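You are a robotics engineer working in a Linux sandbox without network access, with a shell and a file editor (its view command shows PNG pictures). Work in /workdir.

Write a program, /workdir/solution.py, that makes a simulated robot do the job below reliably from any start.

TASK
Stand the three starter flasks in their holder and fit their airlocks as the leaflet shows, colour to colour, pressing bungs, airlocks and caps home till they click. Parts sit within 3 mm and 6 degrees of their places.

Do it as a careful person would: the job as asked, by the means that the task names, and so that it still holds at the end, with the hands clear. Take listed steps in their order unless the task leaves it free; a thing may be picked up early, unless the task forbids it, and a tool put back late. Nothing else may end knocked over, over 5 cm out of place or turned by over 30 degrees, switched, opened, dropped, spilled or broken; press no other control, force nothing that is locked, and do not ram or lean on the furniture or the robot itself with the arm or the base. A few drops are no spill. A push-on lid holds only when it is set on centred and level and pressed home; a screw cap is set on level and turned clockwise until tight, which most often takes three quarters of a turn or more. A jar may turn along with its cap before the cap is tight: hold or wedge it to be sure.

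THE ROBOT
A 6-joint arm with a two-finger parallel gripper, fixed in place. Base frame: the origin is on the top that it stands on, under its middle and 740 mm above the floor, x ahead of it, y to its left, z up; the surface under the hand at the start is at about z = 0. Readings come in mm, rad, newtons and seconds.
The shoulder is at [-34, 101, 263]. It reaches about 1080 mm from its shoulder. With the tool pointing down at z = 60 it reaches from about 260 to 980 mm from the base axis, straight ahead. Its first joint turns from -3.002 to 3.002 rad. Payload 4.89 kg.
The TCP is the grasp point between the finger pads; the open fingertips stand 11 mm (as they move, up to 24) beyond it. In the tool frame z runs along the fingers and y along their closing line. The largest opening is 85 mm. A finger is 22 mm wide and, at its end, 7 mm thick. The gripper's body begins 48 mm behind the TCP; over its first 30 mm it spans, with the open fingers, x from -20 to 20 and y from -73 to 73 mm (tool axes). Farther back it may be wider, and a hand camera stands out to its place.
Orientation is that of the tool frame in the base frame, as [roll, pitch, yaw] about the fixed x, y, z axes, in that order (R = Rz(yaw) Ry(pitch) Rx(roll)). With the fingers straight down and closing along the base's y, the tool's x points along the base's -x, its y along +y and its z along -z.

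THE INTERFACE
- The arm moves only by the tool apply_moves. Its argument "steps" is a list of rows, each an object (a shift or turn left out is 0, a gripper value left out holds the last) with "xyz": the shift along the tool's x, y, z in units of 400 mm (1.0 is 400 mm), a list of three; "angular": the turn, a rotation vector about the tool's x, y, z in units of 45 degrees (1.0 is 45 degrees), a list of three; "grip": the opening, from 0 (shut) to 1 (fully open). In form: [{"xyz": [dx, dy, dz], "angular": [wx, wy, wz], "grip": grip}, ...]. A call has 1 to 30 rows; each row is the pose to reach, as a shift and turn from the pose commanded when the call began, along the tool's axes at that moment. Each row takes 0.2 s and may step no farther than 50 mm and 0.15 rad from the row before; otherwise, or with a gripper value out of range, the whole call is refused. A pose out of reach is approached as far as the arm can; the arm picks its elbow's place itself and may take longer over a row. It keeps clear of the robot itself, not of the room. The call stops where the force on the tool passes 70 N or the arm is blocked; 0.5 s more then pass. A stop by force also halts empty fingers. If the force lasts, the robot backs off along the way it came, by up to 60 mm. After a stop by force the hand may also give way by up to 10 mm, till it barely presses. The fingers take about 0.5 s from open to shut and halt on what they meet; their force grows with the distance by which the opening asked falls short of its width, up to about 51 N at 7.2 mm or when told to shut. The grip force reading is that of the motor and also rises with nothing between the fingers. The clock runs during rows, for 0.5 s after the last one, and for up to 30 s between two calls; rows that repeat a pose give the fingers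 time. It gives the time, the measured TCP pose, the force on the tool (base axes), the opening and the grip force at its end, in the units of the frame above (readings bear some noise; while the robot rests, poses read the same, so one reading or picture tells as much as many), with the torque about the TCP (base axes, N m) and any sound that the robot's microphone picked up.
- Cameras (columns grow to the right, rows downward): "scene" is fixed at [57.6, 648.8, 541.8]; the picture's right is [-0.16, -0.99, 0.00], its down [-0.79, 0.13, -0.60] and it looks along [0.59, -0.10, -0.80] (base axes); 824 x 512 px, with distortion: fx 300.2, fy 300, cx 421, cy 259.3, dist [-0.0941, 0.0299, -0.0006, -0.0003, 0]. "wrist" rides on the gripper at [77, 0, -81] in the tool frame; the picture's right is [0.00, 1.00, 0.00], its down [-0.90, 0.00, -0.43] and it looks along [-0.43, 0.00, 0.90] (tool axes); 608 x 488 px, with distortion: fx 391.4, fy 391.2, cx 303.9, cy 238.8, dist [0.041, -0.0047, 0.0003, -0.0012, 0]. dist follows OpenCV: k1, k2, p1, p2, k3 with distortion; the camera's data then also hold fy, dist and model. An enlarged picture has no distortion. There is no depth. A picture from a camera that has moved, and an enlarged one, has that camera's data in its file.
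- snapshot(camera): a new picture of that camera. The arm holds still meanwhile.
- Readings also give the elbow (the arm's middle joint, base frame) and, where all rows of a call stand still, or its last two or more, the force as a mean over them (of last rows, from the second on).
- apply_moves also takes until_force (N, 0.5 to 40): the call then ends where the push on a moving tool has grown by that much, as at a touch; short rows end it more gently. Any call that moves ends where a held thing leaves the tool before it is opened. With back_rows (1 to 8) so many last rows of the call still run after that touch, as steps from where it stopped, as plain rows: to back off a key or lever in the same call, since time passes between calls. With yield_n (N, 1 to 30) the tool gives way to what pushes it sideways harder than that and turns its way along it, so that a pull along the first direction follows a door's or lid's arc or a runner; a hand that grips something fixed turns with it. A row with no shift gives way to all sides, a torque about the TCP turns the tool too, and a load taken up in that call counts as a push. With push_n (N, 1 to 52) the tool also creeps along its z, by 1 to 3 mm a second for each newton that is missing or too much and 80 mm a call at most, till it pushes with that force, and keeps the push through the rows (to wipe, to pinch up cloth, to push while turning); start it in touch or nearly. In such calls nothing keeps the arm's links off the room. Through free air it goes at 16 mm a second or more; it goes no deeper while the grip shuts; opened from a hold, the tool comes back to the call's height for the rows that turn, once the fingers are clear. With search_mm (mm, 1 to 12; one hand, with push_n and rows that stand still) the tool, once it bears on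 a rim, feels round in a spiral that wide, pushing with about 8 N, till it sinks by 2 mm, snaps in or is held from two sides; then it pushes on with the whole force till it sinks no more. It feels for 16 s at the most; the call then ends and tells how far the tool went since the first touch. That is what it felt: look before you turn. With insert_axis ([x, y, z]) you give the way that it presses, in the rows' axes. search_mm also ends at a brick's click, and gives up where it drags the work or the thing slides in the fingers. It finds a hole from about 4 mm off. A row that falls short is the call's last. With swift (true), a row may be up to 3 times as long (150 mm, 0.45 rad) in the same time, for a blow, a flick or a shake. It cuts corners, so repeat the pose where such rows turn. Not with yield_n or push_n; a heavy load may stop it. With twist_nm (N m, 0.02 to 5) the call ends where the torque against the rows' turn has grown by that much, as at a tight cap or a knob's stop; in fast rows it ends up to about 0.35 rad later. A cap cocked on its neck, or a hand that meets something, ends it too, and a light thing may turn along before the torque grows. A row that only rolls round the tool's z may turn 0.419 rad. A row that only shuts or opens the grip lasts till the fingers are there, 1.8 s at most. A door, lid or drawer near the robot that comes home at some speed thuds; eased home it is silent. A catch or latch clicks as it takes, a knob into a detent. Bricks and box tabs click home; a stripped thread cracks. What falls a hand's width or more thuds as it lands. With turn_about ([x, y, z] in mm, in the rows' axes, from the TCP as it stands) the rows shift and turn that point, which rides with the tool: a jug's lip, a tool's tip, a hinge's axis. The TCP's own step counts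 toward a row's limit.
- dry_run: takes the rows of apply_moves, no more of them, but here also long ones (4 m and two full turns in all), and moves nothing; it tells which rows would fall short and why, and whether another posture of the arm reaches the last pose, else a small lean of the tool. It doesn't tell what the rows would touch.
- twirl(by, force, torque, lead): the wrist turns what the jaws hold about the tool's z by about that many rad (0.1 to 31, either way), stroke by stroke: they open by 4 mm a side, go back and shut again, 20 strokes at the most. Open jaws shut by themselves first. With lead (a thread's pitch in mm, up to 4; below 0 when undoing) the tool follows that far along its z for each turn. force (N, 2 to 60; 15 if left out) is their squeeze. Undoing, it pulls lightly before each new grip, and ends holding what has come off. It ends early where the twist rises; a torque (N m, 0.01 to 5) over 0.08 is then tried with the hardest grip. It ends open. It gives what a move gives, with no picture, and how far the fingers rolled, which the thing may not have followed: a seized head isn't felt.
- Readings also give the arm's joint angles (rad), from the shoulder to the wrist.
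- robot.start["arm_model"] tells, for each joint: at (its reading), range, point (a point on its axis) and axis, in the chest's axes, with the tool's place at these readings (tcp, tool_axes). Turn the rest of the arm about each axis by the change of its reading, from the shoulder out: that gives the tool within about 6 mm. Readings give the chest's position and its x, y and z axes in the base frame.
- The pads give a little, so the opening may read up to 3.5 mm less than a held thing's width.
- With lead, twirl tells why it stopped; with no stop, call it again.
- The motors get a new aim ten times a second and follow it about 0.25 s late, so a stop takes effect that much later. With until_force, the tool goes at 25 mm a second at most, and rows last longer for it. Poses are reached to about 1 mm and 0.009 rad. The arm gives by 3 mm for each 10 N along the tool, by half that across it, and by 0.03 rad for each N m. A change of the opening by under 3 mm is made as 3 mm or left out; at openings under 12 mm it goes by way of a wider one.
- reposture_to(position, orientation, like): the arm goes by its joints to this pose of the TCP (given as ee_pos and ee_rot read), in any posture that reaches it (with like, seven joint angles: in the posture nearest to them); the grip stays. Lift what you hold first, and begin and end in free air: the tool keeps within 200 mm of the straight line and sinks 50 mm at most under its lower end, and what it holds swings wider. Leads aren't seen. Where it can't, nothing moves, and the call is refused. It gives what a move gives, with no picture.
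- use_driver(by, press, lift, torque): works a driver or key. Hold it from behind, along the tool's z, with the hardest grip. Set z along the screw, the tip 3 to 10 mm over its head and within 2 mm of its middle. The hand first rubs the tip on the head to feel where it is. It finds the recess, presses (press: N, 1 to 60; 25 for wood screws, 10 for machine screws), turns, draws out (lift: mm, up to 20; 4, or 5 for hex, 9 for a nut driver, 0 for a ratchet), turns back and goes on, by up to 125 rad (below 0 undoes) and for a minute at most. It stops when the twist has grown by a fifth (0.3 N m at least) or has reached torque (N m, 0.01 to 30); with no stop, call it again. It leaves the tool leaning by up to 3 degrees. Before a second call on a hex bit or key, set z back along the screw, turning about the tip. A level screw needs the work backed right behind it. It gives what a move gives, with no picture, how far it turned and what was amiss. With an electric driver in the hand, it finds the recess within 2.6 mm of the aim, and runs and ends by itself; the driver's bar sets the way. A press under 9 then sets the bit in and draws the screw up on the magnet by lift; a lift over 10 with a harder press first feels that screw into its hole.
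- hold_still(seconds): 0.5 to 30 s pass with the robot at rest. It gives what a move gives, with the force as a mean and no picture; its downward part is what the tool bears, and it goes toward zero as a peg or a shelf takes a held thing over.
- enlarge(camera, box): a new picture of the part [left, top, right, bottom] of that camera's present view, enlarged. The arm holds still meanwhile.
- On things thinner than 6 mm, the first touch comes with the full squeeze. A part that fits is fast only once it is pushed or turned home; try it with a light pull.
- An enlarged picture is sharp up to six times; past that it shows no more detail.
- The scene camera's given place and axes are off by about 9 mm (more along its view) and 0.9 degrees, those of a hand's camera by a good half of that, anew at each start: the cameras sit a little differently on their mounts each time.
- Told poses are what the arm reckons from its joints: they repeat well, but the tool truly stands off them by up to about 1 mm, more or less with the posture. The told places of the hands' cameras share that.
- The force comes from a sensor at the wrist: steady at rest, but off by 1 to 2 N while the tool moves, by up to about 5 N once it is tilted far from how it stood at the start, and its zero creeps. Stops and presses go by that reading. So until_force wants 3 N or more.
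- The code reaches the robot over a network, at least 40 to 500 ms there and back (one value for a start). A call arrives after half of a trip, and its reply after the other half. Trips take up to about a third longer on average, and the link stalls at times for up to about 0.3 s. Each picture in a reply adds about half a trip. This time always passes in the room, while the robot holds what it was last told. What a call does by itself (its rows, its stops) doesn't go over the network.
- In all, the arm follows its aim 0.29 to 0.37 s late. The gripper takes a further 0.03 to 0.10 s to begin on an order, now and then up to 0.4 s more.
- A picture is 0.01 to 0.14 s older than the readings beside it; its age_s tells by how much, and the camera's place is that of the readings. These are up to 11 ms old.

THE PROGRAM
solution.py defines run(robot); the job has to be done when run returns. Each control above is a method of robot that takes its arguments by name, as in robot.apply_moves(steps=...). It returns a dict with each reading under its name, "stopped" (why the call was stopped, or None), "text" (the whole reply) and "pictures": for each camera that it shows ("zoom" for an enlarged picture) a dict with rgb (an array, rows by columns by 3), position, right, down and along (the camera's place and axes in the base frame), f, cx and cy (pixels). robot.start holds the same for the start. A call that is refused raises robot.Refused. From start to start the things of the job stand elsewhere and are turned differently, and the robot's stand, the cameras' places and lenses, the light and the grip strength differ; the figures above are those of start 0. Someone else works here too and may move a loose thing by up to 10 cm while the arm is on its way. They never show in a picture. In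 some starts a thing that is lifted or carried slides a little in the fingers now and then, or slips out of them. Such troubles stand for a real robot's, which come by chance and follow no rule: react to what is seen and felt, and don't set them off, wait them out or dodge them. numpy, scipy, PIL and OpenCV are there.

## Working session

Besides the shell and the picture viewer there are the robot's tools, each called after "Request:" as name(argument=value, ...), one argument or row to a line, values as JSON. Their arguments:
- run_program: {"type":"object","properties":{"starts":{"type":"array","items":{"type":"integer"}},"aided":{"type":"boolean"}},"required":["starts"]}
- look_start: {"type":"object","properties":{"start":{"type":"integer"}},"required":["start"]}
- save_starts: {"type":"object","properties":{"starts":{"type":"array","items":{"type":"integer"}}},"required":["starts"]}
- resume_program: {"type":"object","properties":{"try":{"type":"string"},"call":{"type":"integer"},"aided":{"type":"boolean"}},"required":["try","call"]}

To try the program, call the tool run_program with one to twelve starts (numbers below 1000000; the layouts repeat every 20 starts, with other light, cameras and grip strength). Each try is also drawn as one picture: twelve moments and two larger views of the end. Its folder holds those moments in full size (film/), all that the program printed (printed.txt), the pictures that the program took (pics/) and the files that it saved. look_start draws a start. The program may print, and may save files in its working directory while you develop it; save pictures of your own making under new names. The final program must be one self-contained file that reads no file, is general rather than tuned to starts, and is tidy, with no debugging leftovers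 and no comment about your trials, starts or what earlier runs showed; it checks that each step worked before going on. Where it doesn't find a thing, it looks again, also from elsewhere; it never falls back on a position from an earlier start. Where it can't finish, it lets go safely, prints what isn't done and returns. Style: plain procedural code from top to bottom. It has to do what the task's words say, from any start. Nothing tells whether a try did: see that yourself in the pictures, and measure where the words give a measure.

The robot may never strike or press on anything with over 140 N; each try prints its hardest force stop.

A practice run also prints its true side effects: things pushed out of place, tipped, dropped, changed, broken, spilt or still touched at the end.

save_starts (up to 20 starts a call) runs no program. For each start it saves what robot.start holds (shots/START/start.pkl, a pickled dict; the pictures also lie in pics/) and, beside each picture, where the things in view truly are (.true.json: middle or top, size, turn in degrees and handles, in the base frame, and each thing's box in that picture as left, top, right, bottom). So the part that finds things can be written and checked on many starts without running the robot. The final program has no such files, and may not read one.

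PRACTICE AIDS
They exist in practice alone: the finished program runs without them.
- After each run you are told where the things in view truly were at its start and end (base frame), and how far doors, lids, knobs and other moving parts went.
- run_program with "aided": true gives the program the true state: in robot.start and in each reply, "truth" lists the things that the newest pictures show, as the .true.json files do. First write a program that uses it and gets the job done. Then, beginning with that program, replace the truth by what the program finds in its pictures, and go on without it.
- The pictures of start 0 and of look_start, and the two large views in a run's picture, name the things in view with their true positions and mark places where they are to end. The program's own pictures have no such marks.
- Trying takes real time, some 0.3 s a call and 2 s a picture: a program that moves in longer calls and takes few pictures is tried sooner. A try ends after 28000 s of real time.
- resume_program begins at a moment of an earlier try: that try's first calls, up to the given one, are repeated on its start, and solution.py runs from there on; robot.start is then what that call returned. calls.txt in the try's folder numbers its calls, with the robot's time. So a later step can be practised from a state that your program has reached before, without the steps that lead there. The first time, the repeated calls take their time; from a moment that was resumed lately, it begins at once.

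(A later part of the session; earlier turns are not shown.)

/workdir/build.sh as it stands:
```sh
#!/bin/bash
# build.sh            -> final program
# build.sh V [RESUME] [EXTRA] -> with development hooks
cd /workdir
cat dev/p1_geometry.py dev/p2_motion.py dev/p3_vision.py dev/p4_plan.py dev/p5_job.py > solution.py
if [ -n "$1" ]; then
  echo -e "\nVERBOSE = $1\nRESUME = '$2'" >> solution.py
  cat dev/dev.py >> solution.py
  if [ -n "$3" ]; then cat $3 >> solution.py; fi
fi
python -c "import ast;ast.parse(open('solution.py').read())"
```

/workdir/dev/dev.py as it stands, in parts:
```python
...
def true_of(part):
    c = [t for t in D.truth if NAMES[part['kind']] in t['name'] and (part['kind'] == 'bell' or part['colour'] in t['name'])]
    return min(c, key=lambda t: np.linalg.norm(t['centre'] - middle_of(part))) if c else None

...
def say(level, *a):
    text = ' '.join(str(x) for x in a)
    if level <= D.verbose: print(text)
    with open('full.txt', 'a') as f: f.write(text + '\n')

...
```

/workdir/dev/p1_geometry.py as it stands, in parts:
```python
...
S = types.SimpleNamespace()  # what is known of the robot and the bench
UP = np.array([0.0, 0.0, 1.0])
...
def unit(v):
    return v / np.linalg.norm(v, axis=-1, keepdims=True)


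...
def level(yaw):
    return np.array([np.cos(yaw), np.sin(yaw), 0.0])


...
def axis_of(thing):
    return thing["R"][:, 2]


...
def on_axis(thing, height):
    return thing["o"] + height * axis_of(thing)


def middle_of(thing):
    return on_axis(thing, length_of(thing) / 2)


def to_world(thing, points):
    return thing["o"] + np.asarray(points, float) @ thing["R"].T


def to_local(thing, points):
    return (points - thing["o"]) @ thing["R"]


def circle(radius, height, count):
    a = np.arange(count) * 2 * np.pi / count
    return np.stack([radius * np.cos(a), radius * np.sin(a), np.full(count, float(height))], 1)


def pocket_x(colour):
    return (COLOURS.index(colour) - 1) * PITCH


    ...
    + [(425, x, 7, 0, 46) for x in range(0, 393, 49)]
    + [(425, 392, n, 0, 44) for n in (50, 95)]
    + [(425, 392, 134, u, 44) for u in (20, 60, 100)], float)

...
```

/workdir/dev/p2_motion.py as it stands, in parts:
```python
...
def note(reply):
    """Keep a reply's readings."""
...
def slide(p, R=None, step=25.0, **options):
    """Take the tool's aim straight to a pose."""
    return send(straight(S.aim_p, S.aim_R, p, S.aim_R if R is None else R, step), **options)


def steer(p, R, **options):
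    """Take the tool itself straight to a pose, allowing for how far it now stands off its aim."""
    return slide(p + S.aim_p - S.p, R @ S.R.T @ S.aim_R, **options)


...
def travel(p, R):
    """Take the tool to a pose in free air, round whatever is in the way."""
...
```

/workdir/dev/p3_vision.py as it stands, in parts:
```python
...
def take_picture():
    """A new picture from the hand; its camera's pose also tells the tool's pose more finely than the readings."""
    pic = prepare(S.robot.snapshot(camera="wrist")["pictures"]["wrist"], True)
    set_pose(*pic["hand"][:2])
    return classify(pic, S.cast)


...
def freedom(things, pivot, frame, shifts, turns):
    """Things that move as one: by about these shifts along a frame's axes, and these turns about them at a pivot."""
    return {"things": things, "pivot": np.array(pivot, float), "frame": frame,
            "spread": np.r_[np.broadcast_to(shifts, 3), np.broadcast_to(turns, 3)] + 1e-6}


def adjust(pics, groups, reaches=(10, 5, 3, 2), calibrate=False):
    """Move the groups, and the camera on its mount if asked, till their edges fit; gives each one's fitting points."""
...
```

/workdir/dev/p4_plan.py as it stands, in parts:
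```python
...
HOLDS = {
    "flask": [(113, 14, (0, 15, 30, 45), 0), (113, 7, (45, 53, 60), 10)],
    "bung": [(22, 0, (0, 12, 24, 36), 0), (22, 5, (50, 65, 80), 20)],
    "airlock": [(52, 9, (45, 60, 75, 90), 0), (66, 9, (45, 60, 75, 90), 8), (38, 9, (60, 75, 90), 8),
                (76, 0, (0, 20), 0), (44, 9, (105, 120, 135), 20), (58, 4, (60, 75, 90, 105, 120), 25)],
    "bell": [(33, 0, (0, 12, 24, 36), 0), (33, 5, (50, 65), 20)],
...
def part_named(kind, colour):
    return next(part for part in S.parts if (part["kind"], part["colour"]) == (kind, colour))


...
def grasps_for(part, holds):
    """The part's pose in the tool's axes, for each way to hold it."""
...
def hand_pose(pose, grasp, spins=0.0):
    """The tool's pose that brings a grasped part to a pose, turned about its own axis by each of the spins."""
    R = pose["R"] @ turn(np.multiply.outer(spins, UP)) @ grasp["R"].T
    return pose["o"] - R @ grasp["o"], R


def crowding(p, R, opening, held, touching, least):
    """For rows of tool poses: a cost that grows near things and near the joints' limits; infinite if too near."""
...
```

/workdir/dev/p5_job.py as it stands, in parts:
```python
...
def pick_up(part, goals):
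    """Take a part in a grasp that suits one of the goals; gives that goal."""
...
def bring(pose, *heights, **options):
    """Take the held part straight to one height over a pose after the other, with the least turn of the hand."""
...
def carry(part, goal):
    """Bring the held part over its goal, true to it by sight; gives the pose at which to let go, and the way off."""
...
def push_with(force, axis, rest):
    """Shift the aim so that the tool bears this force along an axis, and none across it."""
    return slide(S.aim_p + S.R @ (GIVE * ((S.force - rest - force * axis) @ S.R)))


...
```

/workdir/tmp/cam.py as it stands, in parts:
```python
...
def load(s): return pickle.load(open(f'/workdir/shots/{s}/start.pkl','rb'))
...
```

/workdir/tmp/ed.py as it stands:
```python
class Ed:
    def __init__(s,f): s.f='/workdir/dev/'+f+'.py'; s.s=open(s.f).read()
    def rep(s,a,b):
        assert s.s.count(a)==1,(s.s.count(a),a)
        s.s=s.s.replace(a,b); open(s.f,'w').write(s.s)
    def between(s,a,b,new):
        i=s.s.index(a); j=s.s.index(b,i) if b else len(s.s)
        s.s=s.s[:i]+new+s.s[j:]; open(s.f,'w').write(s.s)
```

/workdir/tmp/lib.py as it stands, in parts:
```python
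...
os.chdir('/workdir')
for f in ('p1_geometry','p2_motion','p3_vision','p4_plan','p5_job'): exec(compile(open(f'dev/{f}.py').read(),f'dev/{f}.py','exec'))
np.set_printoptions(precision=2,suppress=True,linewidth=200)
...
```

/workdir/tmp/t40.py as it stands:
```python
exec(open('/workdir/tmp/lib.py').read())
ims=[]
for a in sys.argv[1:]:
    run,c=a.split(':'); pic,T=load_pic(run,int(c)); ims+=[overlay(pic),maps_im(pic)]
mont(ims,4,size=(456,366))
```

View /workdir/runs/051_start53/film.png

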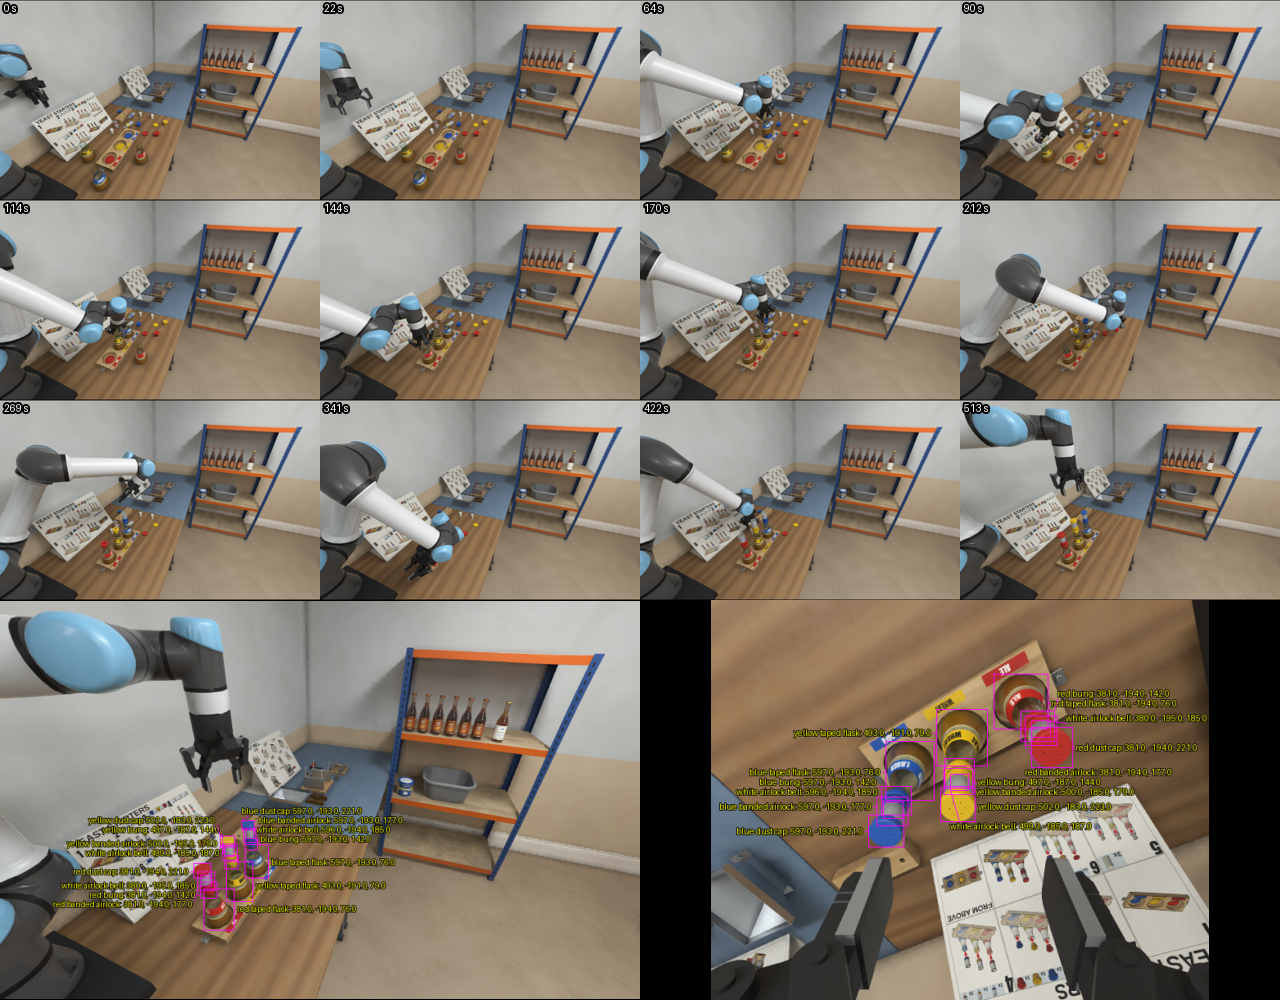

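View /workdir/tmp/a.png

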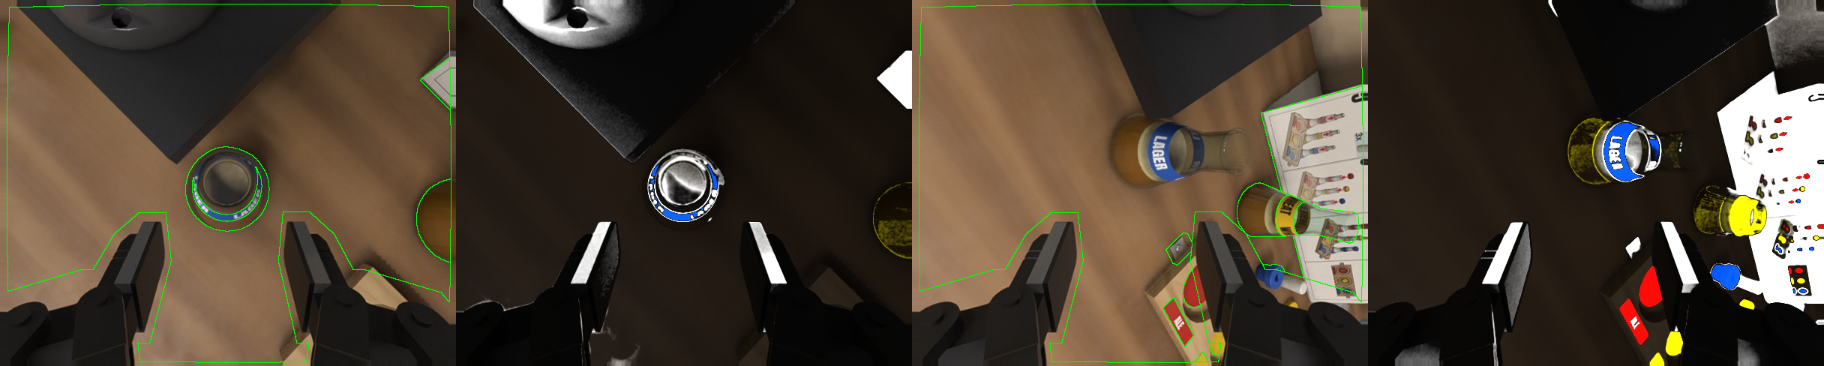

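```bash
cd /workdir; python - <<'E'
exec(open('tmp/ed.py').read())
e=Ed('p1_geometry')
e.rep('''    + [(425, 392, n, 0, 44) for n in (50, 95)]
''','''    + [(425, 392, -20, 0, 49), (425, 392, 50, 0, 45), (425, 392, 95, 0, 44)]
''')
E
grep -v '^    ' runs/051_start53/full.txt | sed -n '1,4p;/RECOVER bell/,+14p' | cut -c1-220; echo; grep -v '^    ' runs/051_start41/full.txt | grep -n -i 'bell' | grep -v 'plan bell' | head -20| cut -c1-220; cat dev/x_exp.py dev/e1.py dev/e2.py dev/e3.py
```

```text
survey [ 489.4 -193.1    0. ] [-2.  -3.6 -1.4] [ 0.2 -0.3 -0.1] ['leaflet', 'stand'] lost []
  plan yellow flask: lean 30 lowest 113 cost 8+7 open 53.0 away [  4.6 -34.7  60.6]
  plan blue flask: lean 15 lowest 113 cost 4+5 open 53.0 away [ -6.9 -16.7  67.6]
  plan blue bung: lean -0 lowest 22 cost 0+0 open 56.0 away [-0.  0. 70.]
  RECOVER bell 196 [ 423.  -273.9  175. ] 51.6
  SEARCH bell 196
  plan bell: lean -0 lowest 33 cost 0+0 open 39.5 away [-0. -0. 70.]
== fit bell blue call 214 t 362.9 cpu 50
  plan bell: lean -0 lowest 33 cost 0+0 open 39.5 away [-0. -0. 70.]
  look 216: moved 1.1 [bell est [ 860.3 -275.5   21. ] tilt 0.0 err [-0.7 -1.5 -0. ] true tilt 0 z [0.0, 42.0]]
  load 222: shift [ 1.3  0.1 -0.6] turn [ 0.1  0.  -0. ] [bell est [ 597.2 -193.8  259.9] tilt 0.3 err [ 0.2 -0.8  0.9] true tilt 0 z [238.0, 280.0]] [blue airlock est [ 596.7 -193.7  176.5] tilt 0.1 err [-0.3 -0.7 -0.5]
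  done NO CLICK [bell est [ 596.7 -193.7  184.5] tilt 0.1 err [ 0.7  0.3 -0.5] true tilt 0 z [164.0, 206.0]]
  plan bell: lean -0 lowest 33 cost 0+0 open 39.5 away [-0.  0. 70.]
== fit bell yellow call 228 t 383.6 cpu 50
  plan bell: lean -0 lowest 33 cost 0+0 open 39.5 away [-0.  0. 70.]
  SEARCH bell 230
  look 234: moved inf [bell est [ 851.3 -165.6   21. ] tilt 0.0 err [-1.7 -1.6 -0. ] true tilt 0 z [0.0, 42.0]]
  plan bell: lean -0 lowest 33 cost 0+0 open 39.5 away [ 0. -0. 70.]
  SEARCH bell 236

74:== fit bell red call 193 t 361.2 cpu 49
76:  look 195: moved 0.8 [bell est [ 708.6 -391.2   21. ] tilt 0.0 err [-0.4 -0.2 -0. ] true tilt 0 z [0.0, 42.0]]
77:  load 201: shift [-0.5 -0.1  0.2] turn [-0.  -0.1 -0. ] [bell est [ 866.8 -253.4  258.6] tilt 0.2 err [-0.2  0.6 -0.4] true tilt 0 z [238.0, 280.0]] [red airlock est [ 868.3 -255.2  176. ] tilt 0.1 err [-0.7 -0.2 -1.
78:  done NO CLICK [bell est [ 868.3 -255.2  184. ] tilt 0.1 err [-0.7 -0.2 -1. ] true tilt 0 z [164.0, 206.0]]
80:== fit bell yellow call 207 t 384.0 cpu 50
82:  SEARCH bell 209
83:  look 227: moved inf [bell est [ 657.6 -466.2   11. ] tilt 90.0 err [  84.6 -322.2  -10. ] true tilt 0 z [0.0, 42.0]]
84:  plan: none for bell
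85:  RECOVER bell 227 [ 879.2 -147.4  361.9] 39.9
86:  SEARCH bell 227
88:== fit bell yellow call 245 t 444.7 cpu 58
90:  look 247: moved 1.0 [bell est [ 796.8 -150.9   21. ] tilt 0.0 err [-1.2  0.1 -0. ] true tilt 0 z [0.0, 42.0]]
91:  load 253: shift [ 0.2  0.1 -0.8] turn [ 0.  0. -0.] [bell est [ 744.  -264.8  262. ] tilt 4.6 err [-1.   0.2  1. ] true tilt 5 z [239.0, 283.0]] [yellow airlock est [ 749.5 -263.3  178.3] tilt 4.6 err [-0.5  0.7 -0.
92:  done NO CLICK [bell est [ 749.  -263.8  186.3] tilt 4.6 err [ 0.   0.2 -0.7] true tilt 5 z [165.0, 209.0]]
94:== fit bell blue call 259 t 468.1 cpu 58
96:  look 261: moved 0.5 [bell est [ 571.9 -143.4   21. ] tilt 0.0 err [-1.1  0.6 -0. ] true tilt 0 z [0.0, 42.0]]
97:  load 267: shift [ 0.3 -0.1 -1.1] turn [ 0.  0. -0.] [bell est [ 649.  -255.6  260.4] tilt 0.1 err [-1.   0.4  1.4] true tilt 0 z [238.0, 280.0]] [blue airlock est [ 651.6 -256.5  175.9] tilt 0.3 err [-0.4  0.5 -1.1]
98:  done NO CLICK [bell est [ 651.6 -256.5  183.9] tilt 0.3 err [-1.4  0.5 -1.1] true tilt 0 z [164.0, 206.0]]

def experiment():
    np.set_printoptions(precision=2)
    part = part_named('flask', 'yellow')
    pick_up(part, [seat_of(part)])
    seat, place = carry(part, seat_of(part))
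    bring(seat, 21)
    rest = S.force
    narrow = S.holder['R'] @ level(0.72)
    home = S.aim_p, S.aim_R
    for k in range(14):
        bring(seat, 20, -6, until_force=5)
        out = [to_local(S.holder, on_axis(part, 125))]
        push_with(15, UP, rest); push_with(25, UP, rest)
        out.append(to_local(S.holder, on_axis(part, 125)))
        slide(S.aim_p - 3.5 * narrow)
        out.append(to_local(S.holder, on_axis(part, 125)))
        F = (S.force - rest) @ S.holder['R']
        push_with(3, UP, rest); push_with(1, UP, rest)
        out.append(to_local(S.holder, on_axis(part, 125)))
        set_opening(45)
        pics = [take_picture()]
        S.held, grasp = None, S.grasp
        adjust(pics, [freedom([part], part['o'], np.eye(3), (1.5, 1.5, 0.5), (0.03, 0.03, 0))], (6, 3, 2, 2))
        t = true_of(part)
        print(k, t['yaw'], *[o[:] for o in out], 'F', F.round(), 'mid', to_local(S.holder, middle_of(part)), 'true', to_local(S.holder, np.array(t['centre'])).round(), t['tilt'])
        set_opening(0)
        S.held = part
        S.grasp.update(o=(part["o"] - S.p) @ S.R, R=S.R.T @ part["R"])
        slide(S.aim_p + 21 * axis_of(seat))
        T = turn(np.radians(3.5) * axis_of(part))
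        slide(part['o'] + T @ (S.aim_p - part['o']), T @ S.aim_R)
        look_at_load(part, seat)
        bring(seat, 21)
def run(robot):
    begin(robot)
    go(S.p+[0,0,100]); go([250,500,400],20,0)
    H=np.array([258,530,10.])
    for az,t,d in ((20,-25,420),(90,-25,420),(90,5,400),(160,-25,420),(200,0,400),(90,-25,330)):
        view(H,d,az,t); show(); snap('holder')
    zoom('holder',H,120)
    go([250,520,330],90,0)
    for nm,P,sz in (('bung',[140,661,16],70),('cap',[376,642,6],70),('bell',[254,796,21],70),('air',[422,728,17],120)):
        for az,t in ((100,-25),(130,28)):
            view(P,260,az,t); show(nm); zoom(nm,P,sz)
    go([380,600,330],90,0)
    for az,t in ((80,-25),(80,25)):
        view([380,250,70] if t<0 else [367,503,80],330,az,t); show('flask'); zoom('flask',[380,250,70] if t<0 else [367,503,80],170)
    go([480,400,250],160,0)
    for w in (85,60,41,30,20,0):
        go([480,400,35],160,0,grip=w); grip(w)
        go([480,400,5],step=4,until_force=5); show('touch %d'%w)
        go(S.p+[0,0,20]); sync()
    go([480,400,300])
def tr(name):
    t=S.log[-1][4] or []
    print('   truth',[(x['name'],x['centre'],x['tilt']) for x in t if name in x['name']])
def run(robot):
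    begin(robot)
    B=np.array([243.35,539.8,0])
    go([367,503,250],90,0,grip=60); snap('flask before'); go([367,503,134]); grip(0); show('flask grasp')
    go([367,503,200]); note(robot.hold_still(seconds=0.6)); show('lifted'); snap('held flask'); tr('yellow taped')
    go(B+[0,0,200]); go(B+[0,0,168],90); show(); snap('over pocket')
    go(B+[0,0,128],step=5,until_force=6); show('flask down')
    grip(60); go(B+[0,0,240]); sync(); show(); snap('flask placed'); tr('yellow taped')
    R=hand(np.radians(65),np.radians(22)); o=-R[:,2]*17.5+[0,0,30.5]; G=np.array([469,899,0])+o
    go([400,760,240],65,22,grip=56); go(G-R[:,2]*100); snap('bung before'); go(G); grip(0); show('bung grasp')
    go(G+[-10,-20,80]); snap('held bung'); go([400,760,240]); go(B+o+[0,0,200]); go(B+o+[0,0,158]); show(); snap('bung over'); tr('yellow bung')
    go(B+o+[0,0,120],step=4,until_force=4); show('bung touch')
    for f in (10,20,30,45):
        send([(S.cp,S.cR)]*5,push_n=f,insert_axis=(S.cR.T@-UP).tolist()); show('push %d'%f); sync()
    snap('bung in'); tr('yellow')
    grip(56); show(); sync(); go(B+[0,0,280],65,0); sync(); snap('bung done'); tr('yellow')
    a=np.array([.326,.946,0]); G=np.array([161,779,17])+19*a
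    R=hand(np.radians(71),np.radians(-15)); P=G-R[:,2]*10.5
    go(P+[0,-20,230],71,0,grip=52); go(P-R[:,2]*90,71,-15); snap('air before'); go(P); show(); grip(0); show('air grasp')
    go(P+[0,0,90]); snap('held air'); tr('yellow banded'); go([200,720,320],90,20)
    R=hand(np.radians(110),np.radians(75)); P=B-R[:,2]*10.5
    go(P+[0,0,320],110,75); go(P+[0,0,236]); show(); snap('air over'); tr('yellow'); szoom('air over',B+[0,0,180],160)
    go(P+[0,0,185],step=4,until_force=4); show('air touch'); snap('touch')
    for f in (10,20,30,45):
        send([(S.cp,S.cR)]*5,push_n=f,insert_axis=(S.cR.T@-UP).tolist()); show('push %d'%f); sync()
    snap('air in'); tr('yellow')
    grip(60); show(); sync(); go(S.p+[0,0,110]); sync(); go(B+[0,0,330],90,0); snap('air done'); tr('yellow')
    go([459,624,300],90,0,grip=40); go([459,624,57]); grip(0); show('bell grasp')
    go([459,624,290]); snap('held bell'); go(B+[0,0,290]); snap('bell over')
    go(B+[0,0,240],step=5,until_force=3); show('bell down'); snap('bell down')
    go(S.p+[0,0,1.5]); grip(34); show(); go(B+[0,0,290]); snap('bell done'); tr('bell')
    go([400,760,280],20,0,grip=58); go([413,823,120]); go([413,823,24.5]); grip(0); show('cap grasp')
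    go([413,823,120]); go([400,760,270]); snap('held cap'); go(B+[0,0,262],60); snap('cap over')
    go(B+[0,0,228],step=4,until_force=4); show('cap touch')
    for f in (10,20,30,45):
        send([(S.cp,S.cR)]*5,push_n=f); show('push %d'%f); sync()
    grip(58); sync(); go(B+[0,0,330]); snap('cap done'); tr('yellow')
    go([400,450,400],120,0)
    for az,t,d in ((135,50,330),(170,35,330)):
        view(B+[0,0,125],d,az,t); show(); zoom('side',B+[0,0,125],250)
    zoom('top',B+[0,0,185],110)
def run(robot):
    begin(robot)
    B=np.array([245.5,541.5,0])
    go(B+[0,0,280],65,0); sync(); go(B+[0,0,280],65,0)
    last=None
    for i in range(4):
        t=true('yellow banded'); c=np.array(t['centre']); az=(t['yaw']-90)%180; print(c,az)
        if last is not None and np.linalg.norm(c-last)<2: break
        last=c; a=np.array([np.cos(np.radians(az)),np.sin(np.radians(az)),0]); G=c+19*a
        R=hand(np.radians(az),0); P=G-R[:,2]*10.5
        go(P+[0,-20,150],az,0,grip=52); go(P-R[:,2]*60,az,0)
    go(P); sh(); grip(0); sh('air grasp')
    go(P+[0,0,90]); snap('held air'); tr('yellow banded'); go([200,720,320],90,20)
    R=hand(np.radians(110),np.radians(90)); P=B-R[:,2]*10.5
    go(P+[0,0,330],110,90); go(P+[0,0,240]); sh(); snap('air over'); tr('yellow')
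    go(P+[0,0,185],step=4,until_force=4); sh('air touch'); snap('touch'); tr('yellow banded')
    press()
    snap('air in'); tr('yellow')
    grip(50); sh(); go(S.p+[0,0,110]); go(B+[0,0,330],90,0); snap('air done'); tr('yellow')
```

```bash
cd /workdir; ls runs/051_start53/log | grep p02 | tr '\n' ' '; echo; grep -v '^    ' runs/051_start53/full.txt | sed -n '/== fit bell yellow call 228/,+22p' | cut -c1-200; python tmp/t40.py 051_start53:230 051_start41:209 051_start41:211 051_start41:213
```

```text
p0200.pkl p0202.pkl p0204.pkl p0206.pkl p0208.pkl p0210.pkl p0212.pkl p0214.pkl p0216.pkl p0222.pkl p0228.pkl p0230.pkl p0232.pkl p0234.pkl p0236.pkl p0238.pkl p0240.pkl p0242.pkl p0248.pkl p0254.pkl p0256.pkl p0262.pkl p0268.pkl p0271.pkl p0277.pkl p0287.pkl p0289.pkl p0295.pkl 
== fit bell yellow call 228 t 383.6 cpu 50
  plan bell: lean -0 lowest 33 cost 0+0 open 39.5 away [-0.  0. 70.]
  SEARCH bell 230
  look 234: moved inf [bell est [ 851.3 -165.6   21. ] tilt 0.0 err [-1.7 -1.6 -0. ] true tilt 0 z [0.0, 42.0]]
  plan bell: lean -0 lowest 33 cost 0+0 open 39.5 away [ 0. -0. 70.]
  SEARCH bell 236
  look 240: moved inf [bell est [ 851.1 -165.4   21. ] tilt 0.0 err [-1.9 -1.4 -0. ] true tilt 0 z [0.0, 42.0]]
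  plan bell: lean -0 lowest 33 cost 0+0 open 39.5 away [ 0.  0. 70.]
  look 242: moved 1.3 [bell est [ 851.9 -164.4   21. ] tilt 0.0 err [-1.1 -0.4  0. ] true tilt 0 z [0.0, 42.0]]
  load 248: shift [ 1.3  0.1 -0.9] turn [-0.1  0.  -0. ] [bell est [ 501.9 -183.1  262.9] tilt 4.9 err [-0.1 -0.1  0.9] true tilt 5 z [240.0, 284.0]] [yellow airlock est [ 498.6 -185.8  178.8] tilt 4.
  done NO CLICK [bell est [ 499.1 -185.4  186.8] tilt 4.9 err [ 0.1 -0.4 -0.2] true tilt 5 z [165.0, 210.0]]
  plan bell: lean 12 lowest 33 cost 3+2 open 39.5 away [14.1  3.8 68.5]
== fit bell red call 254 t 415.7 cpu 52
  plan bell: lean 12 lowest 33 cost 3+2 open 39.5 away [14.1  3.8 68.5]
  look 256: moved 0.7 [bell est [581.9 -59.6  21. ] tilt 0.0 err [-1.1 -0.6  0. ] true tilt 0 z [0.0, 42.0]]
  load 262: shift [ 1.3 -0.  -0.8] turn [-0.  -0.1 -0. ] [bell est [ 383.  -198.   260.6] tilt 0.5 err [ 0.  -1.   0.6] true tilt 0 z [239.0, 281.0]] [red airlock est [ 380.7 -194.4  177.1] tilt 0.1 e
  done NO CLICK [bell est [ 380.7 -194.4  185.1] tilt 0.1 err [-0.3  0.6  0.1] true tilt 0 z [164.0, 206.0]]
  plan blue cap: lean 12 lowest 1.5 cost 3+2 open 59.0 away [ -1.9 -14.4  68.5]
== fit blue cap blue call 268 t 434.7 cpu 53
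  plan blue cap: lean 12 lowest 1.5 cost 3+2 open 59.0 away [ -1.9 -14.4  68.5]
  look 271: moved 0.7 [blue cap est [841.  59.   6.] tilt 0.0 err [-0.  0. -0.] true tilt 0 z [0.0, 12.0]]
  load 277: shift [-0.8  0.   0.3] turn [ 0.  -0.1 -0. ] [blue cap est [ 594.9 -194.   266.3] tilt 0.3 err [-1.1  0.   0.3] true tilt 0 z [260.0, 272.0]] [blue airlock est [ 596.6 -192.6  176.7] tilt 
  done clicked [blue cap est [ 596.4 -192.4  220.8] tilt 0.2 err [-0.6  0.6 -0.2] true tilt 0 z [215.0, 227.0]]
```

View /workdir/tmp/a.png

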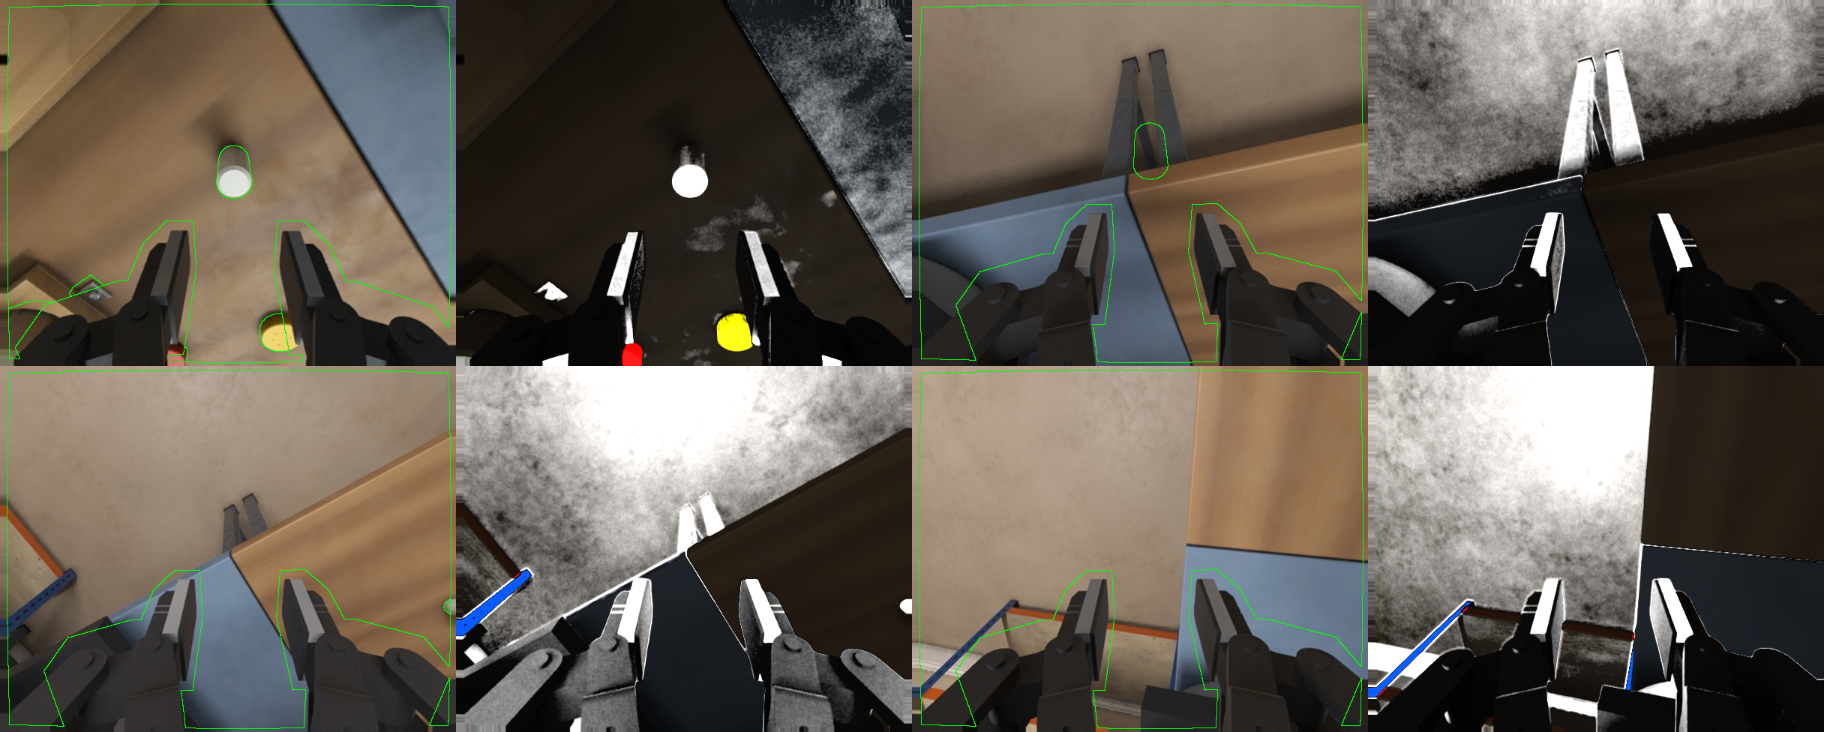

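```bash
cd /workdir; ls runs/051_start48/log | grep '^c' | head -5; grep -v '^    ' runs/051_start48/full.txt | grep -v '  plan' | head -12 | cut -c1-200
cat > tmp/x_probe.py <<'E'

def experiment():
    np.set_printoptions(precision=2)
    part = min([p for p in S.parts if p['kind'] == 'bell'], key=lambda p: abs(np.linalg.norm(p['o'][:2]) - 750))
    HOLDS['bell'] = [(18, 0, (0,), 0)]
    H = S.holder
    pick_up(part, [dict(part, o=to_world(H, (0, 0, 30)))])
    out = []
    for colour in ('yellow', 'red', 'blue'):
        c = to_world(H, (pocket_x(colour), 0, 0))
        goal = dict(part, o=c + 30 * UP, R=np.eye(3), state='loose')
        carry(part, goal)
        S.way_out = None
        for z, n in ((8.5, 32), (18.5, 16)) if colour == 'yellow' else ((8.5, 32),):
            bring(dict(goal, o=c + z * UP), 10, 0)
            for a in np.arange(n) * 2 * np.pi / n:
                d = H['R'] @ level(a)
                R = S.aim_R
                slide(S.aim_p + c + z * UP + 25 * d - part['o'])
                rest = S.force
                slide(S.aim_p + 12 * d, step=1.5, until_force=3)
                p = to_local(H, part['o']) - (pocket_x(colour), 0, 0)
                F = (S.force - rest) @ H['R']
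                out.append((colour, z, a, *p, *F))
                say(1, colour, z, round(np.degrees(a)), p, 'r %.2f' % (np.hypot(*p[:2]) + 11), F)
        slide(S.aim_p + c + 10 * UP - part['o'])
        slide(S.aim_p + 60 * UP)
    pickle.dump(out, open('probe.pkl', 'wb'))
E
./build.sh 0 /workdir/runs/051_start48/log/c0020.pkl tmp/x_probe.py
```

```text
c0020.pkl
c0041.pkl
c0062.pkl
c0083.pkl
c0103.pkl
survey [242.5 540.5  -0. ] [-1.1  4.1 -0. ] [-0.   0.9 -0.1] ['leaflet', 'stand'] lost []
== fit blue flask blue call 20 t 27.5 cpu 28
  look 22: moved 0.6 [blue flask est [161.9 291.   70. ] tilt 0.0 err [ 0.9  0.  -0. ] true tilt 0 z [0.0, 140.0]]
  load 28: shift [-0.1 -0.   0.4] turn [0.  0.1 0. ] [blue flask est [242.9 648.5 121.8] tilt 0.4 err [ 0.9  0.5 -0.2] true tilt 0 z [52.0, 193.0]]
  settled 37 height -0.74
  done NO CLICK [blue flask est [242.  647.9  76.5] tilt 0.7 err [ 1.  -0.1  0.5] true tilt 0 z [6.0, 146.0]]
== fit yellow flask yellow call 41 t 87.0 cpu 30
  look 43: moved 0.9 [yellow flask est [366.2 503.5  70. ] tilt 0.0 err [ 0.2  0.5 -0. ] true tilt 0 z [0.0, 140.0]]
  load 49: shift [ 0.3 -0.1 -0.8] turn [-0.   0.2  0. ] [yellow flask est [236.9 546.1 124.6] tilt 4.7 err [-0.1  0.1  0.6] true tilt 5 z [50.0, 198.0]]
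  settled 58 height 0.02
  done NO CLICK [yellow flask est [239.1 543.8  78.6] tilt 4.5 err [0.1 0.8 0.6] true tilt 5 z [5.0, 152.0]]
== fit red flask red call 62 t 119.9 cpu 32
```

Request:
resume_program(
  try="051_start48",
  call=20,
  aided=true,
)

```text
start 48: the program ran to its end; ended at 420 s after 246 calls; force stops 0; side effects: st bell red is still touched; picture: runs/052_start48/film.png
truly, at the start (base frame, mm): red taped flask middle [379.0, 250.0, 70.0], turned 128.0 degrees; white airlock bell middle [457.0, 625.0, 21.0], turned -138.0 degrees; yellow taped flask middle [366.0, 503.0, 70.0], turned -70.0 degrees; white airlock bell middle [252.0, 796.0, 21.0], turned -71.0 degrees; blue taped flask middle [161.0, 291.0, 70.0], turned 110.0 degrees; white airlock bell middle [155.0, 526.0, 21.0], turned -86.0 degrees; red bung middle [138.0, 661.0, 16.0], turned 129.0 degrees; red banded airlock middle [-11.0, 883.0, 17.0], turned 166.0 degrees; red dust cap middle [60.0, 650.0, 6.0], turned 88.0 degrees; yellow bung middle [467.0, 899.0, 16.0], turned 46.0 degrees; yellow banded airlock middle [160.0, 779.0, 17.0], turned 161.0 degrees; yellow dust cap middle [411.0, 824.0, 6.0], turned -69.0 degrees; blue bung middle [82.0, 495.0, 16.0], turned -35.0 degrees; blue banded airlock middle [420.0, 728.0, 17.0], turned -93.0 degrees; blue dust cap middle [374.0, 642.0, 6.0], turned 82.0 degrees; long dip tube middle [305.0, -108.0, 128.0], turned 90.0 degrees
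truly, at the end (base frame, mm): white airlock bell middle [242.0, 648.0, 92.0], turned -125.0 degrees; yellow taped flask middle [366.0, 503.0, 70.0], turned -70.0 degrees; blue taped flask middle [161.0, 291.0, 70.0], turned 110.0 degrees; white airlock bell middle [155.0, 526.0, 21.0], turned -86.0 degrees; red bung middle [138.0, 661.0, 16.0], turned 129.0 degrees; red banded airlock middle [-11.0, 883.0, 17.0], turned 166.0 degrees; red dust cap middle [60.0, 650.0, 6.0], turned 88.0 degrees; yellow bung middle [467.0, 899.0, 16.0], turned 46.0 degrees; yellow banded airlock middle [160.0, 779.0, 17.0], turned 161.0 degrees; yellow dust cap middle [411.0, 824.0, 6.0], turned -69.0 degrees; blue bung middle [82.0, 495.0, 16.0], turned -35.0 degrees; blue banded airlock middle [420.0, 728.0, 17.0], turned -93.0 degrees; blue dust cap middle [374.0, 642.0, 6.0], turned 82.0 degrees; airlock stand middle [76.0, 845.0, 18.0], turned 90.0 degrees; airlock leaflet middle [-82.0, 572.0, 133.0], turned 89.0 degrees; grain hopper middle [176.0, 1085.0, 50.0], turned -180.0 degrees
```

```bash
cd /workdir; grep -v '^    ' runs/052_start48/full.txt | grep -E '^(yellow|red|blue)' | cut -c1-100 | head -50; cat > tmp/t51.py <<'E'
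import pickle,numpy as np,cv2
out=pickle.load(open('/workdir/runs/052_start48/probe.pkl','rb'))
im=np.full((600,1800,3),255,np.uint8)
for i,c in enumerate(('red','yellow','blue')):
    o=np.array([300+600*i,300])
    def P(a,r): return tuple((o+(r-36)*28*np.array([np.cos(a),-np.sin(a)])).astype(int).tolist())
    for r in range(40,47): cv2.circle(im,tuple(o.tolist()),(r-36)*28,(200,200,200),1); cv2.putText(im,str(r),P(1.57,r),0,0.4,(0,0,0))
    for z,col in ((8.5,(255,0,0)),(18.5,(0,0,255))):
        pts=[(np.arctan2(r[4],r[3]),np.hypot(r[3],r[4])+11) for r in out if r[0]==c and r[1]==z]
        for a,r in pts: cv2.circle(im,P(a,r),4,col,-1)
        if pts:
            n=len(pts); print(c,z,np.round([pts[k][1]+pts[k+n//2][1] for k in range(n//2)],1))
cv2.imwrite('/workdir/tmp/a.png',im)
E
python tmp/t51.py
```

```text
yellow 8.5 0 [33.52 -0.12  8.5 ] r 44.52 [-1.1 -0.4  0.1]
yellow 8.5 11 [33.33  6.54  8.4 ] r 44.97 [-1.1 -0.3 -1.1]
yellow 8.5 22 [31.44 12.84  8.4 ] r 44.96 [-1.3 -0.3 -0.3]
yellow 8.5 34 [26.45 17.35  8.5 ] r 42.63 [-1.6 -0.5  0.3]
yellow 8.5 45 [21.25 22.15  8.5 ] r 41.70 [-0.5 -0.7  0.1]
yellow 8.5 56 [16.76 26.16  8.4 ] r 42.07 [-0.3 -1.7  0.2]
yellow 8.5 68 [12.66 29.76  8.7 ] r 43.35 [-1.2 -1.2  0. ]
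yellow 8.5 79 [ 7.26 34.73  8.3 ] r 46.48 [-0.5 -1.5  0.1]
yellow 8.5 90 [-0.04 34.74  9.  ] r 45.74 [ 0.2 -1.3 -0.4]
yellow 8.5 101 [-7.04 34.55  8.4 ] r 46.26 [-0.2 -1.3  0.3]
yellow 8.5 112 [-12.89  32.49   8.7 ] r 45.96 [ 0.1 -1.   0.3]
yellow 8.5 124 [-17.9  26.7   8.2] r 43.14 [ 0.6 -1.2 -0.1]
yellow 8.5 135 [-22.35  22.01   9.3 ] r 42.37 [ 0.2 -0.7 -0.2]
yellow 8.5 146 [-26.71  17.41   8.6 ] r 42.89 [ 0.8 -0.9  0.3]
yellow 8.5 158 [-30.87  12.46   7.8 ] r 44.29 [ 0.1  0.1 -0.2]
yellow 8.5 169 [-33.67   7.36   8.8 ] r 45.46 [ 1.6 -0.6  0.6]
yellow 8.5 180 [-33.88   0.16   8.6 ] r 44.88 [ 1.2 -0.4  0.3]
yellow 8.5 191 [-33.69  -6.64   8.8 ] r 45.33 [1.2 0.4 0.3]
yellow 8.5 202 [-28.99 -11.85   8.4 ] r 42.32 [ 0.6  0.7 -0. ]
yellow 8.5 214 [-24.9  -17.06   8.3 ] r 41.18 [1.4 0.7 0.3]
yellow 8.5 225 [-21.4  -21.26   8.9 ] r 41.17 [1.7 0.6 0.5]
yellow 8.5 236 [-17.11 -26.07   7.5 ] r 42.18 [1.2 0.6 0.5]
yellow 8.5 247 [-12.72 -31.72   8.6 ] r 45.18 [0.8 0.4 0.5]
yellow 8.5 259 [ -7.42 -32.68   8.7 ] r 44.51 [0.6 1.2 0.2]
yellow 8.5 270 [ -0.12 -32.69   8.8 ] r 43.69 [ 0.7  1.1 -0.1]
yellow 8.5 281 [  6.78 -32.7    8.4 ] r 44.39 [-0.2  1.4  0.2]
yellow 8.5 292 [ 14.18 -32.81   7.7 ] r 46.74 [ 0.3  1.  -0. ]
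yellow 8.5 304 [ 17.41 -27.     8.5 ] r 43.12 [-1.  1. -0.]
yellow 8.5 315 [ 21.71 -21.61   9.  ] r 41.63 [-1.1  1.2 -0.7]
yellow 8.5 326 [ 25.82 -16.71   8.7 ] r 41.76 [-0.9  1.3 -0.7]
yellow 8.5 338 [ 29.53 -12.32   8.4 ] r 42.99 [-0.6  0.6  0.2]
yellow 8.5 349 [33.43 -6.62  8.7 ] r 45.08 [-1.   0.   0.1]
yellow 18.5 0 [33.54 -0.22 19.3 ] r 44.54 [-1.1 -0.3 -0.1]
yellow 18.5 22 [31.45 12.89 18.1 ] r 44.99 [-0.1 -0.2 -0.5]
yellow 18.5 45 [21.26 22.21 18.9 ] r 41.74 [-0.3 -1.   0. ]
yellow 18.5 68 [12.37 30.02 17.9 ] r 43.47 [-0.6 -1.4  0.3]
yellow 18.5 90 [ 0.73 34.86 18.9 ] r 45.87 [ 0.3 -0.6 -0.4]
yellow 18.5 112 [-13.15  31.62  18.5 ] r 45.25 [ 0.4 -0.8  0.2]
yellow 18.5 135 [-22.07  21.98  18.6 ] r 42.15 [ 0.6 -1.1 -0.3]
yellow 18.5 158 [-31.86  12.45  19.  ] r 45.21 [-0.2 -0.9  0.5]
yellow 18.5 180 [-33.79   0.79  18.2 ] r 44.80 [ 1.5 -0.7  0.2]
yellow 18.5 202 [-29.11 -12.02  18.5 ] r 42.49 [0.8 1.1 0.2]
yellow 18.5 225 [-21.02 -21.63  18.2 ] r 41.16 [1.1 0.8 0.5]
yellow 18.5 247 [-13.03 -31.34  17.9 ] r 44.94 [ 2.   1.1 -0.4]
yellow 18.5 270 [ -0.31 -32.85  18.7 ] r 43.85 [0.1 1.3 0.3]
yellow 18.5 292 [ 14.01 -32.76  18.7 ] r 46.63 [ 0.1  0.1 -0.1]
yellow 18.5 315 [ 21.93 -22.37  18.3 ] r 42.32 [-1.5  0.1 -0.2]
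yellow 18.5 338 [ 30.44 -12.48  18.4 ] r 43.90 [-0.8  1.1 -0.5]
red 8.5 0 [33.49 -0.32  8.29] r 44.49 [-0.2 -0.5  0. ]
red 8.5 11 [33.7   7.28  8.89] r 45.48 [-0.6  0.1 -0.4]
red 8.5 [89.4 91.1 92.  92.2 92.  92.9 93.7 90.1 89.1 90.1 93.5 92.2 91.3 91.9
 92.1 90.8]
yellow 8.5 [89.4 90.3 87.3 83.8 82.9 84.2 88.5 91.  89.4 90.7 92.7 86.3 84.  84.6
 87.3 90.5]
yellow 18.5 [89.3 87.5 82.9 88.4 89.7 91.9 84.5 89.1]
blue 8.5 [88.9 90.  89.9 86.8 85.8 87.7 92.9 91.1 90.  91.3 89.3 85.7 84.9 86.9
 92.5 90.3]
```

View /workdir/tmp/a.png

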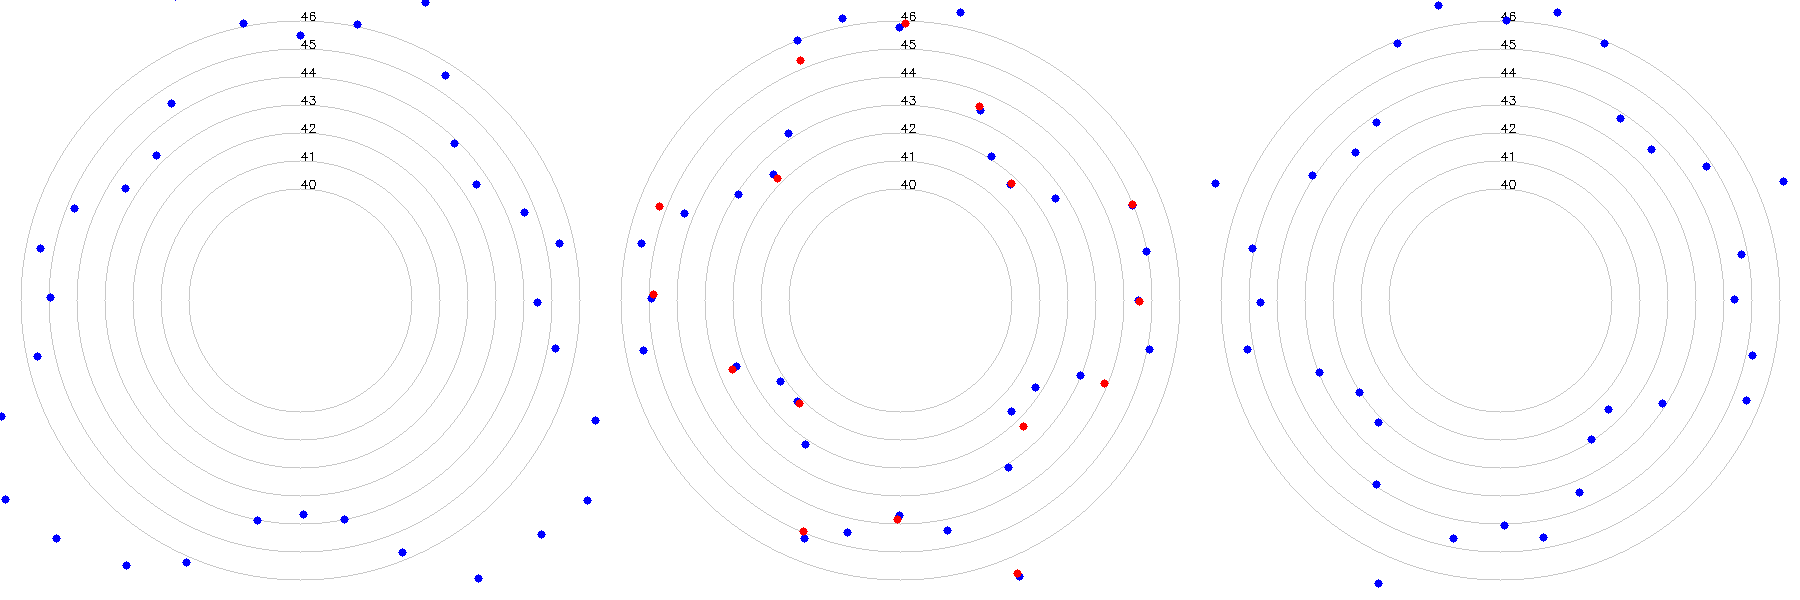

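```bash
cd /workdir; cat > tmp/x_press.py <<'E'

def measure(part, tag, rest):
    pics = [take_picture()]
    adjust(pics, [freedom([part], part['o'], np.eye(3), (1.5, 1.5, 1), (0.03, 0.03, 0))], (6, 3, 2, 2))
    t = true_of(part)
    H = S.holder
    say(0, tag, 'F', ((S.force - rest) @ H['R']).round(), 'tcp', to_local(H, S.p), 'axis', np.degrees(axis_of(part) @ H['R'])[:2], 'mid', to_local(H, middle_of(part)), 'true', to_local(H, np.array(t['centre'])).round(1), t['tilt'], t['foot_top_z'], t['yaw'], S.reply.get('heard') or '', (S.reply['stopped'] or '')[:30])

def experiment():
    np.set_printoptions(precision=2)
    part = part_named('flask', 'yellow')
    H = S.holder
    narrow = H['R'] @ level(0.77)
    seat = dict(part, R=np.eye(3), o=on_axis(part, 140) - 140 * UP)
    push = grasps_for(part, [(140, 0, (0,), 0)])[0]
    spins = np.arange(48) * np.pi / 24
    p, R = hand_pose(seat, push, spins)
    cost = crowding(p, R, 28, None, [part], 2) + 300 * (1 - abs(R[:, :, 1] @ narrow))
    i = np.argmin(cost); p, R = p[i], R[i]
    S.opening = 28.0
    travel(p + 30 * UP, R)
    rest = S.force
    measure(part, 'free', rest)
    steer(p - 8 * UP, R, until_force=5)
    for f in (10, 20, 30, 40, 50, 56, 62, 64):
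        push_with(f, UP, rest)
        measure(part, f, rest)
    for side in (6, 12, 18):
        v = 62 * UP + side * narrow
        for k in range(2):
            push_with(np.linalg.norm(v), unit(v), rest)
        measure(part, f'side {side}', rest)
    for k in range(2):
        note(S.robot.hold_still(seconds=10))
        measure(part, 'wait', rest)
    for f in (40, 20, 5):
        push_with(f, UP, rest)
        measure(part, f, rest)
    slide(S.p + 20 * UP)
    measure(part, 'free', rest)
E
./build.sh 0 /workdir/runs/051_start48/log/c0062.pkl tmp/x_press.py
```

```text
(no output)
```

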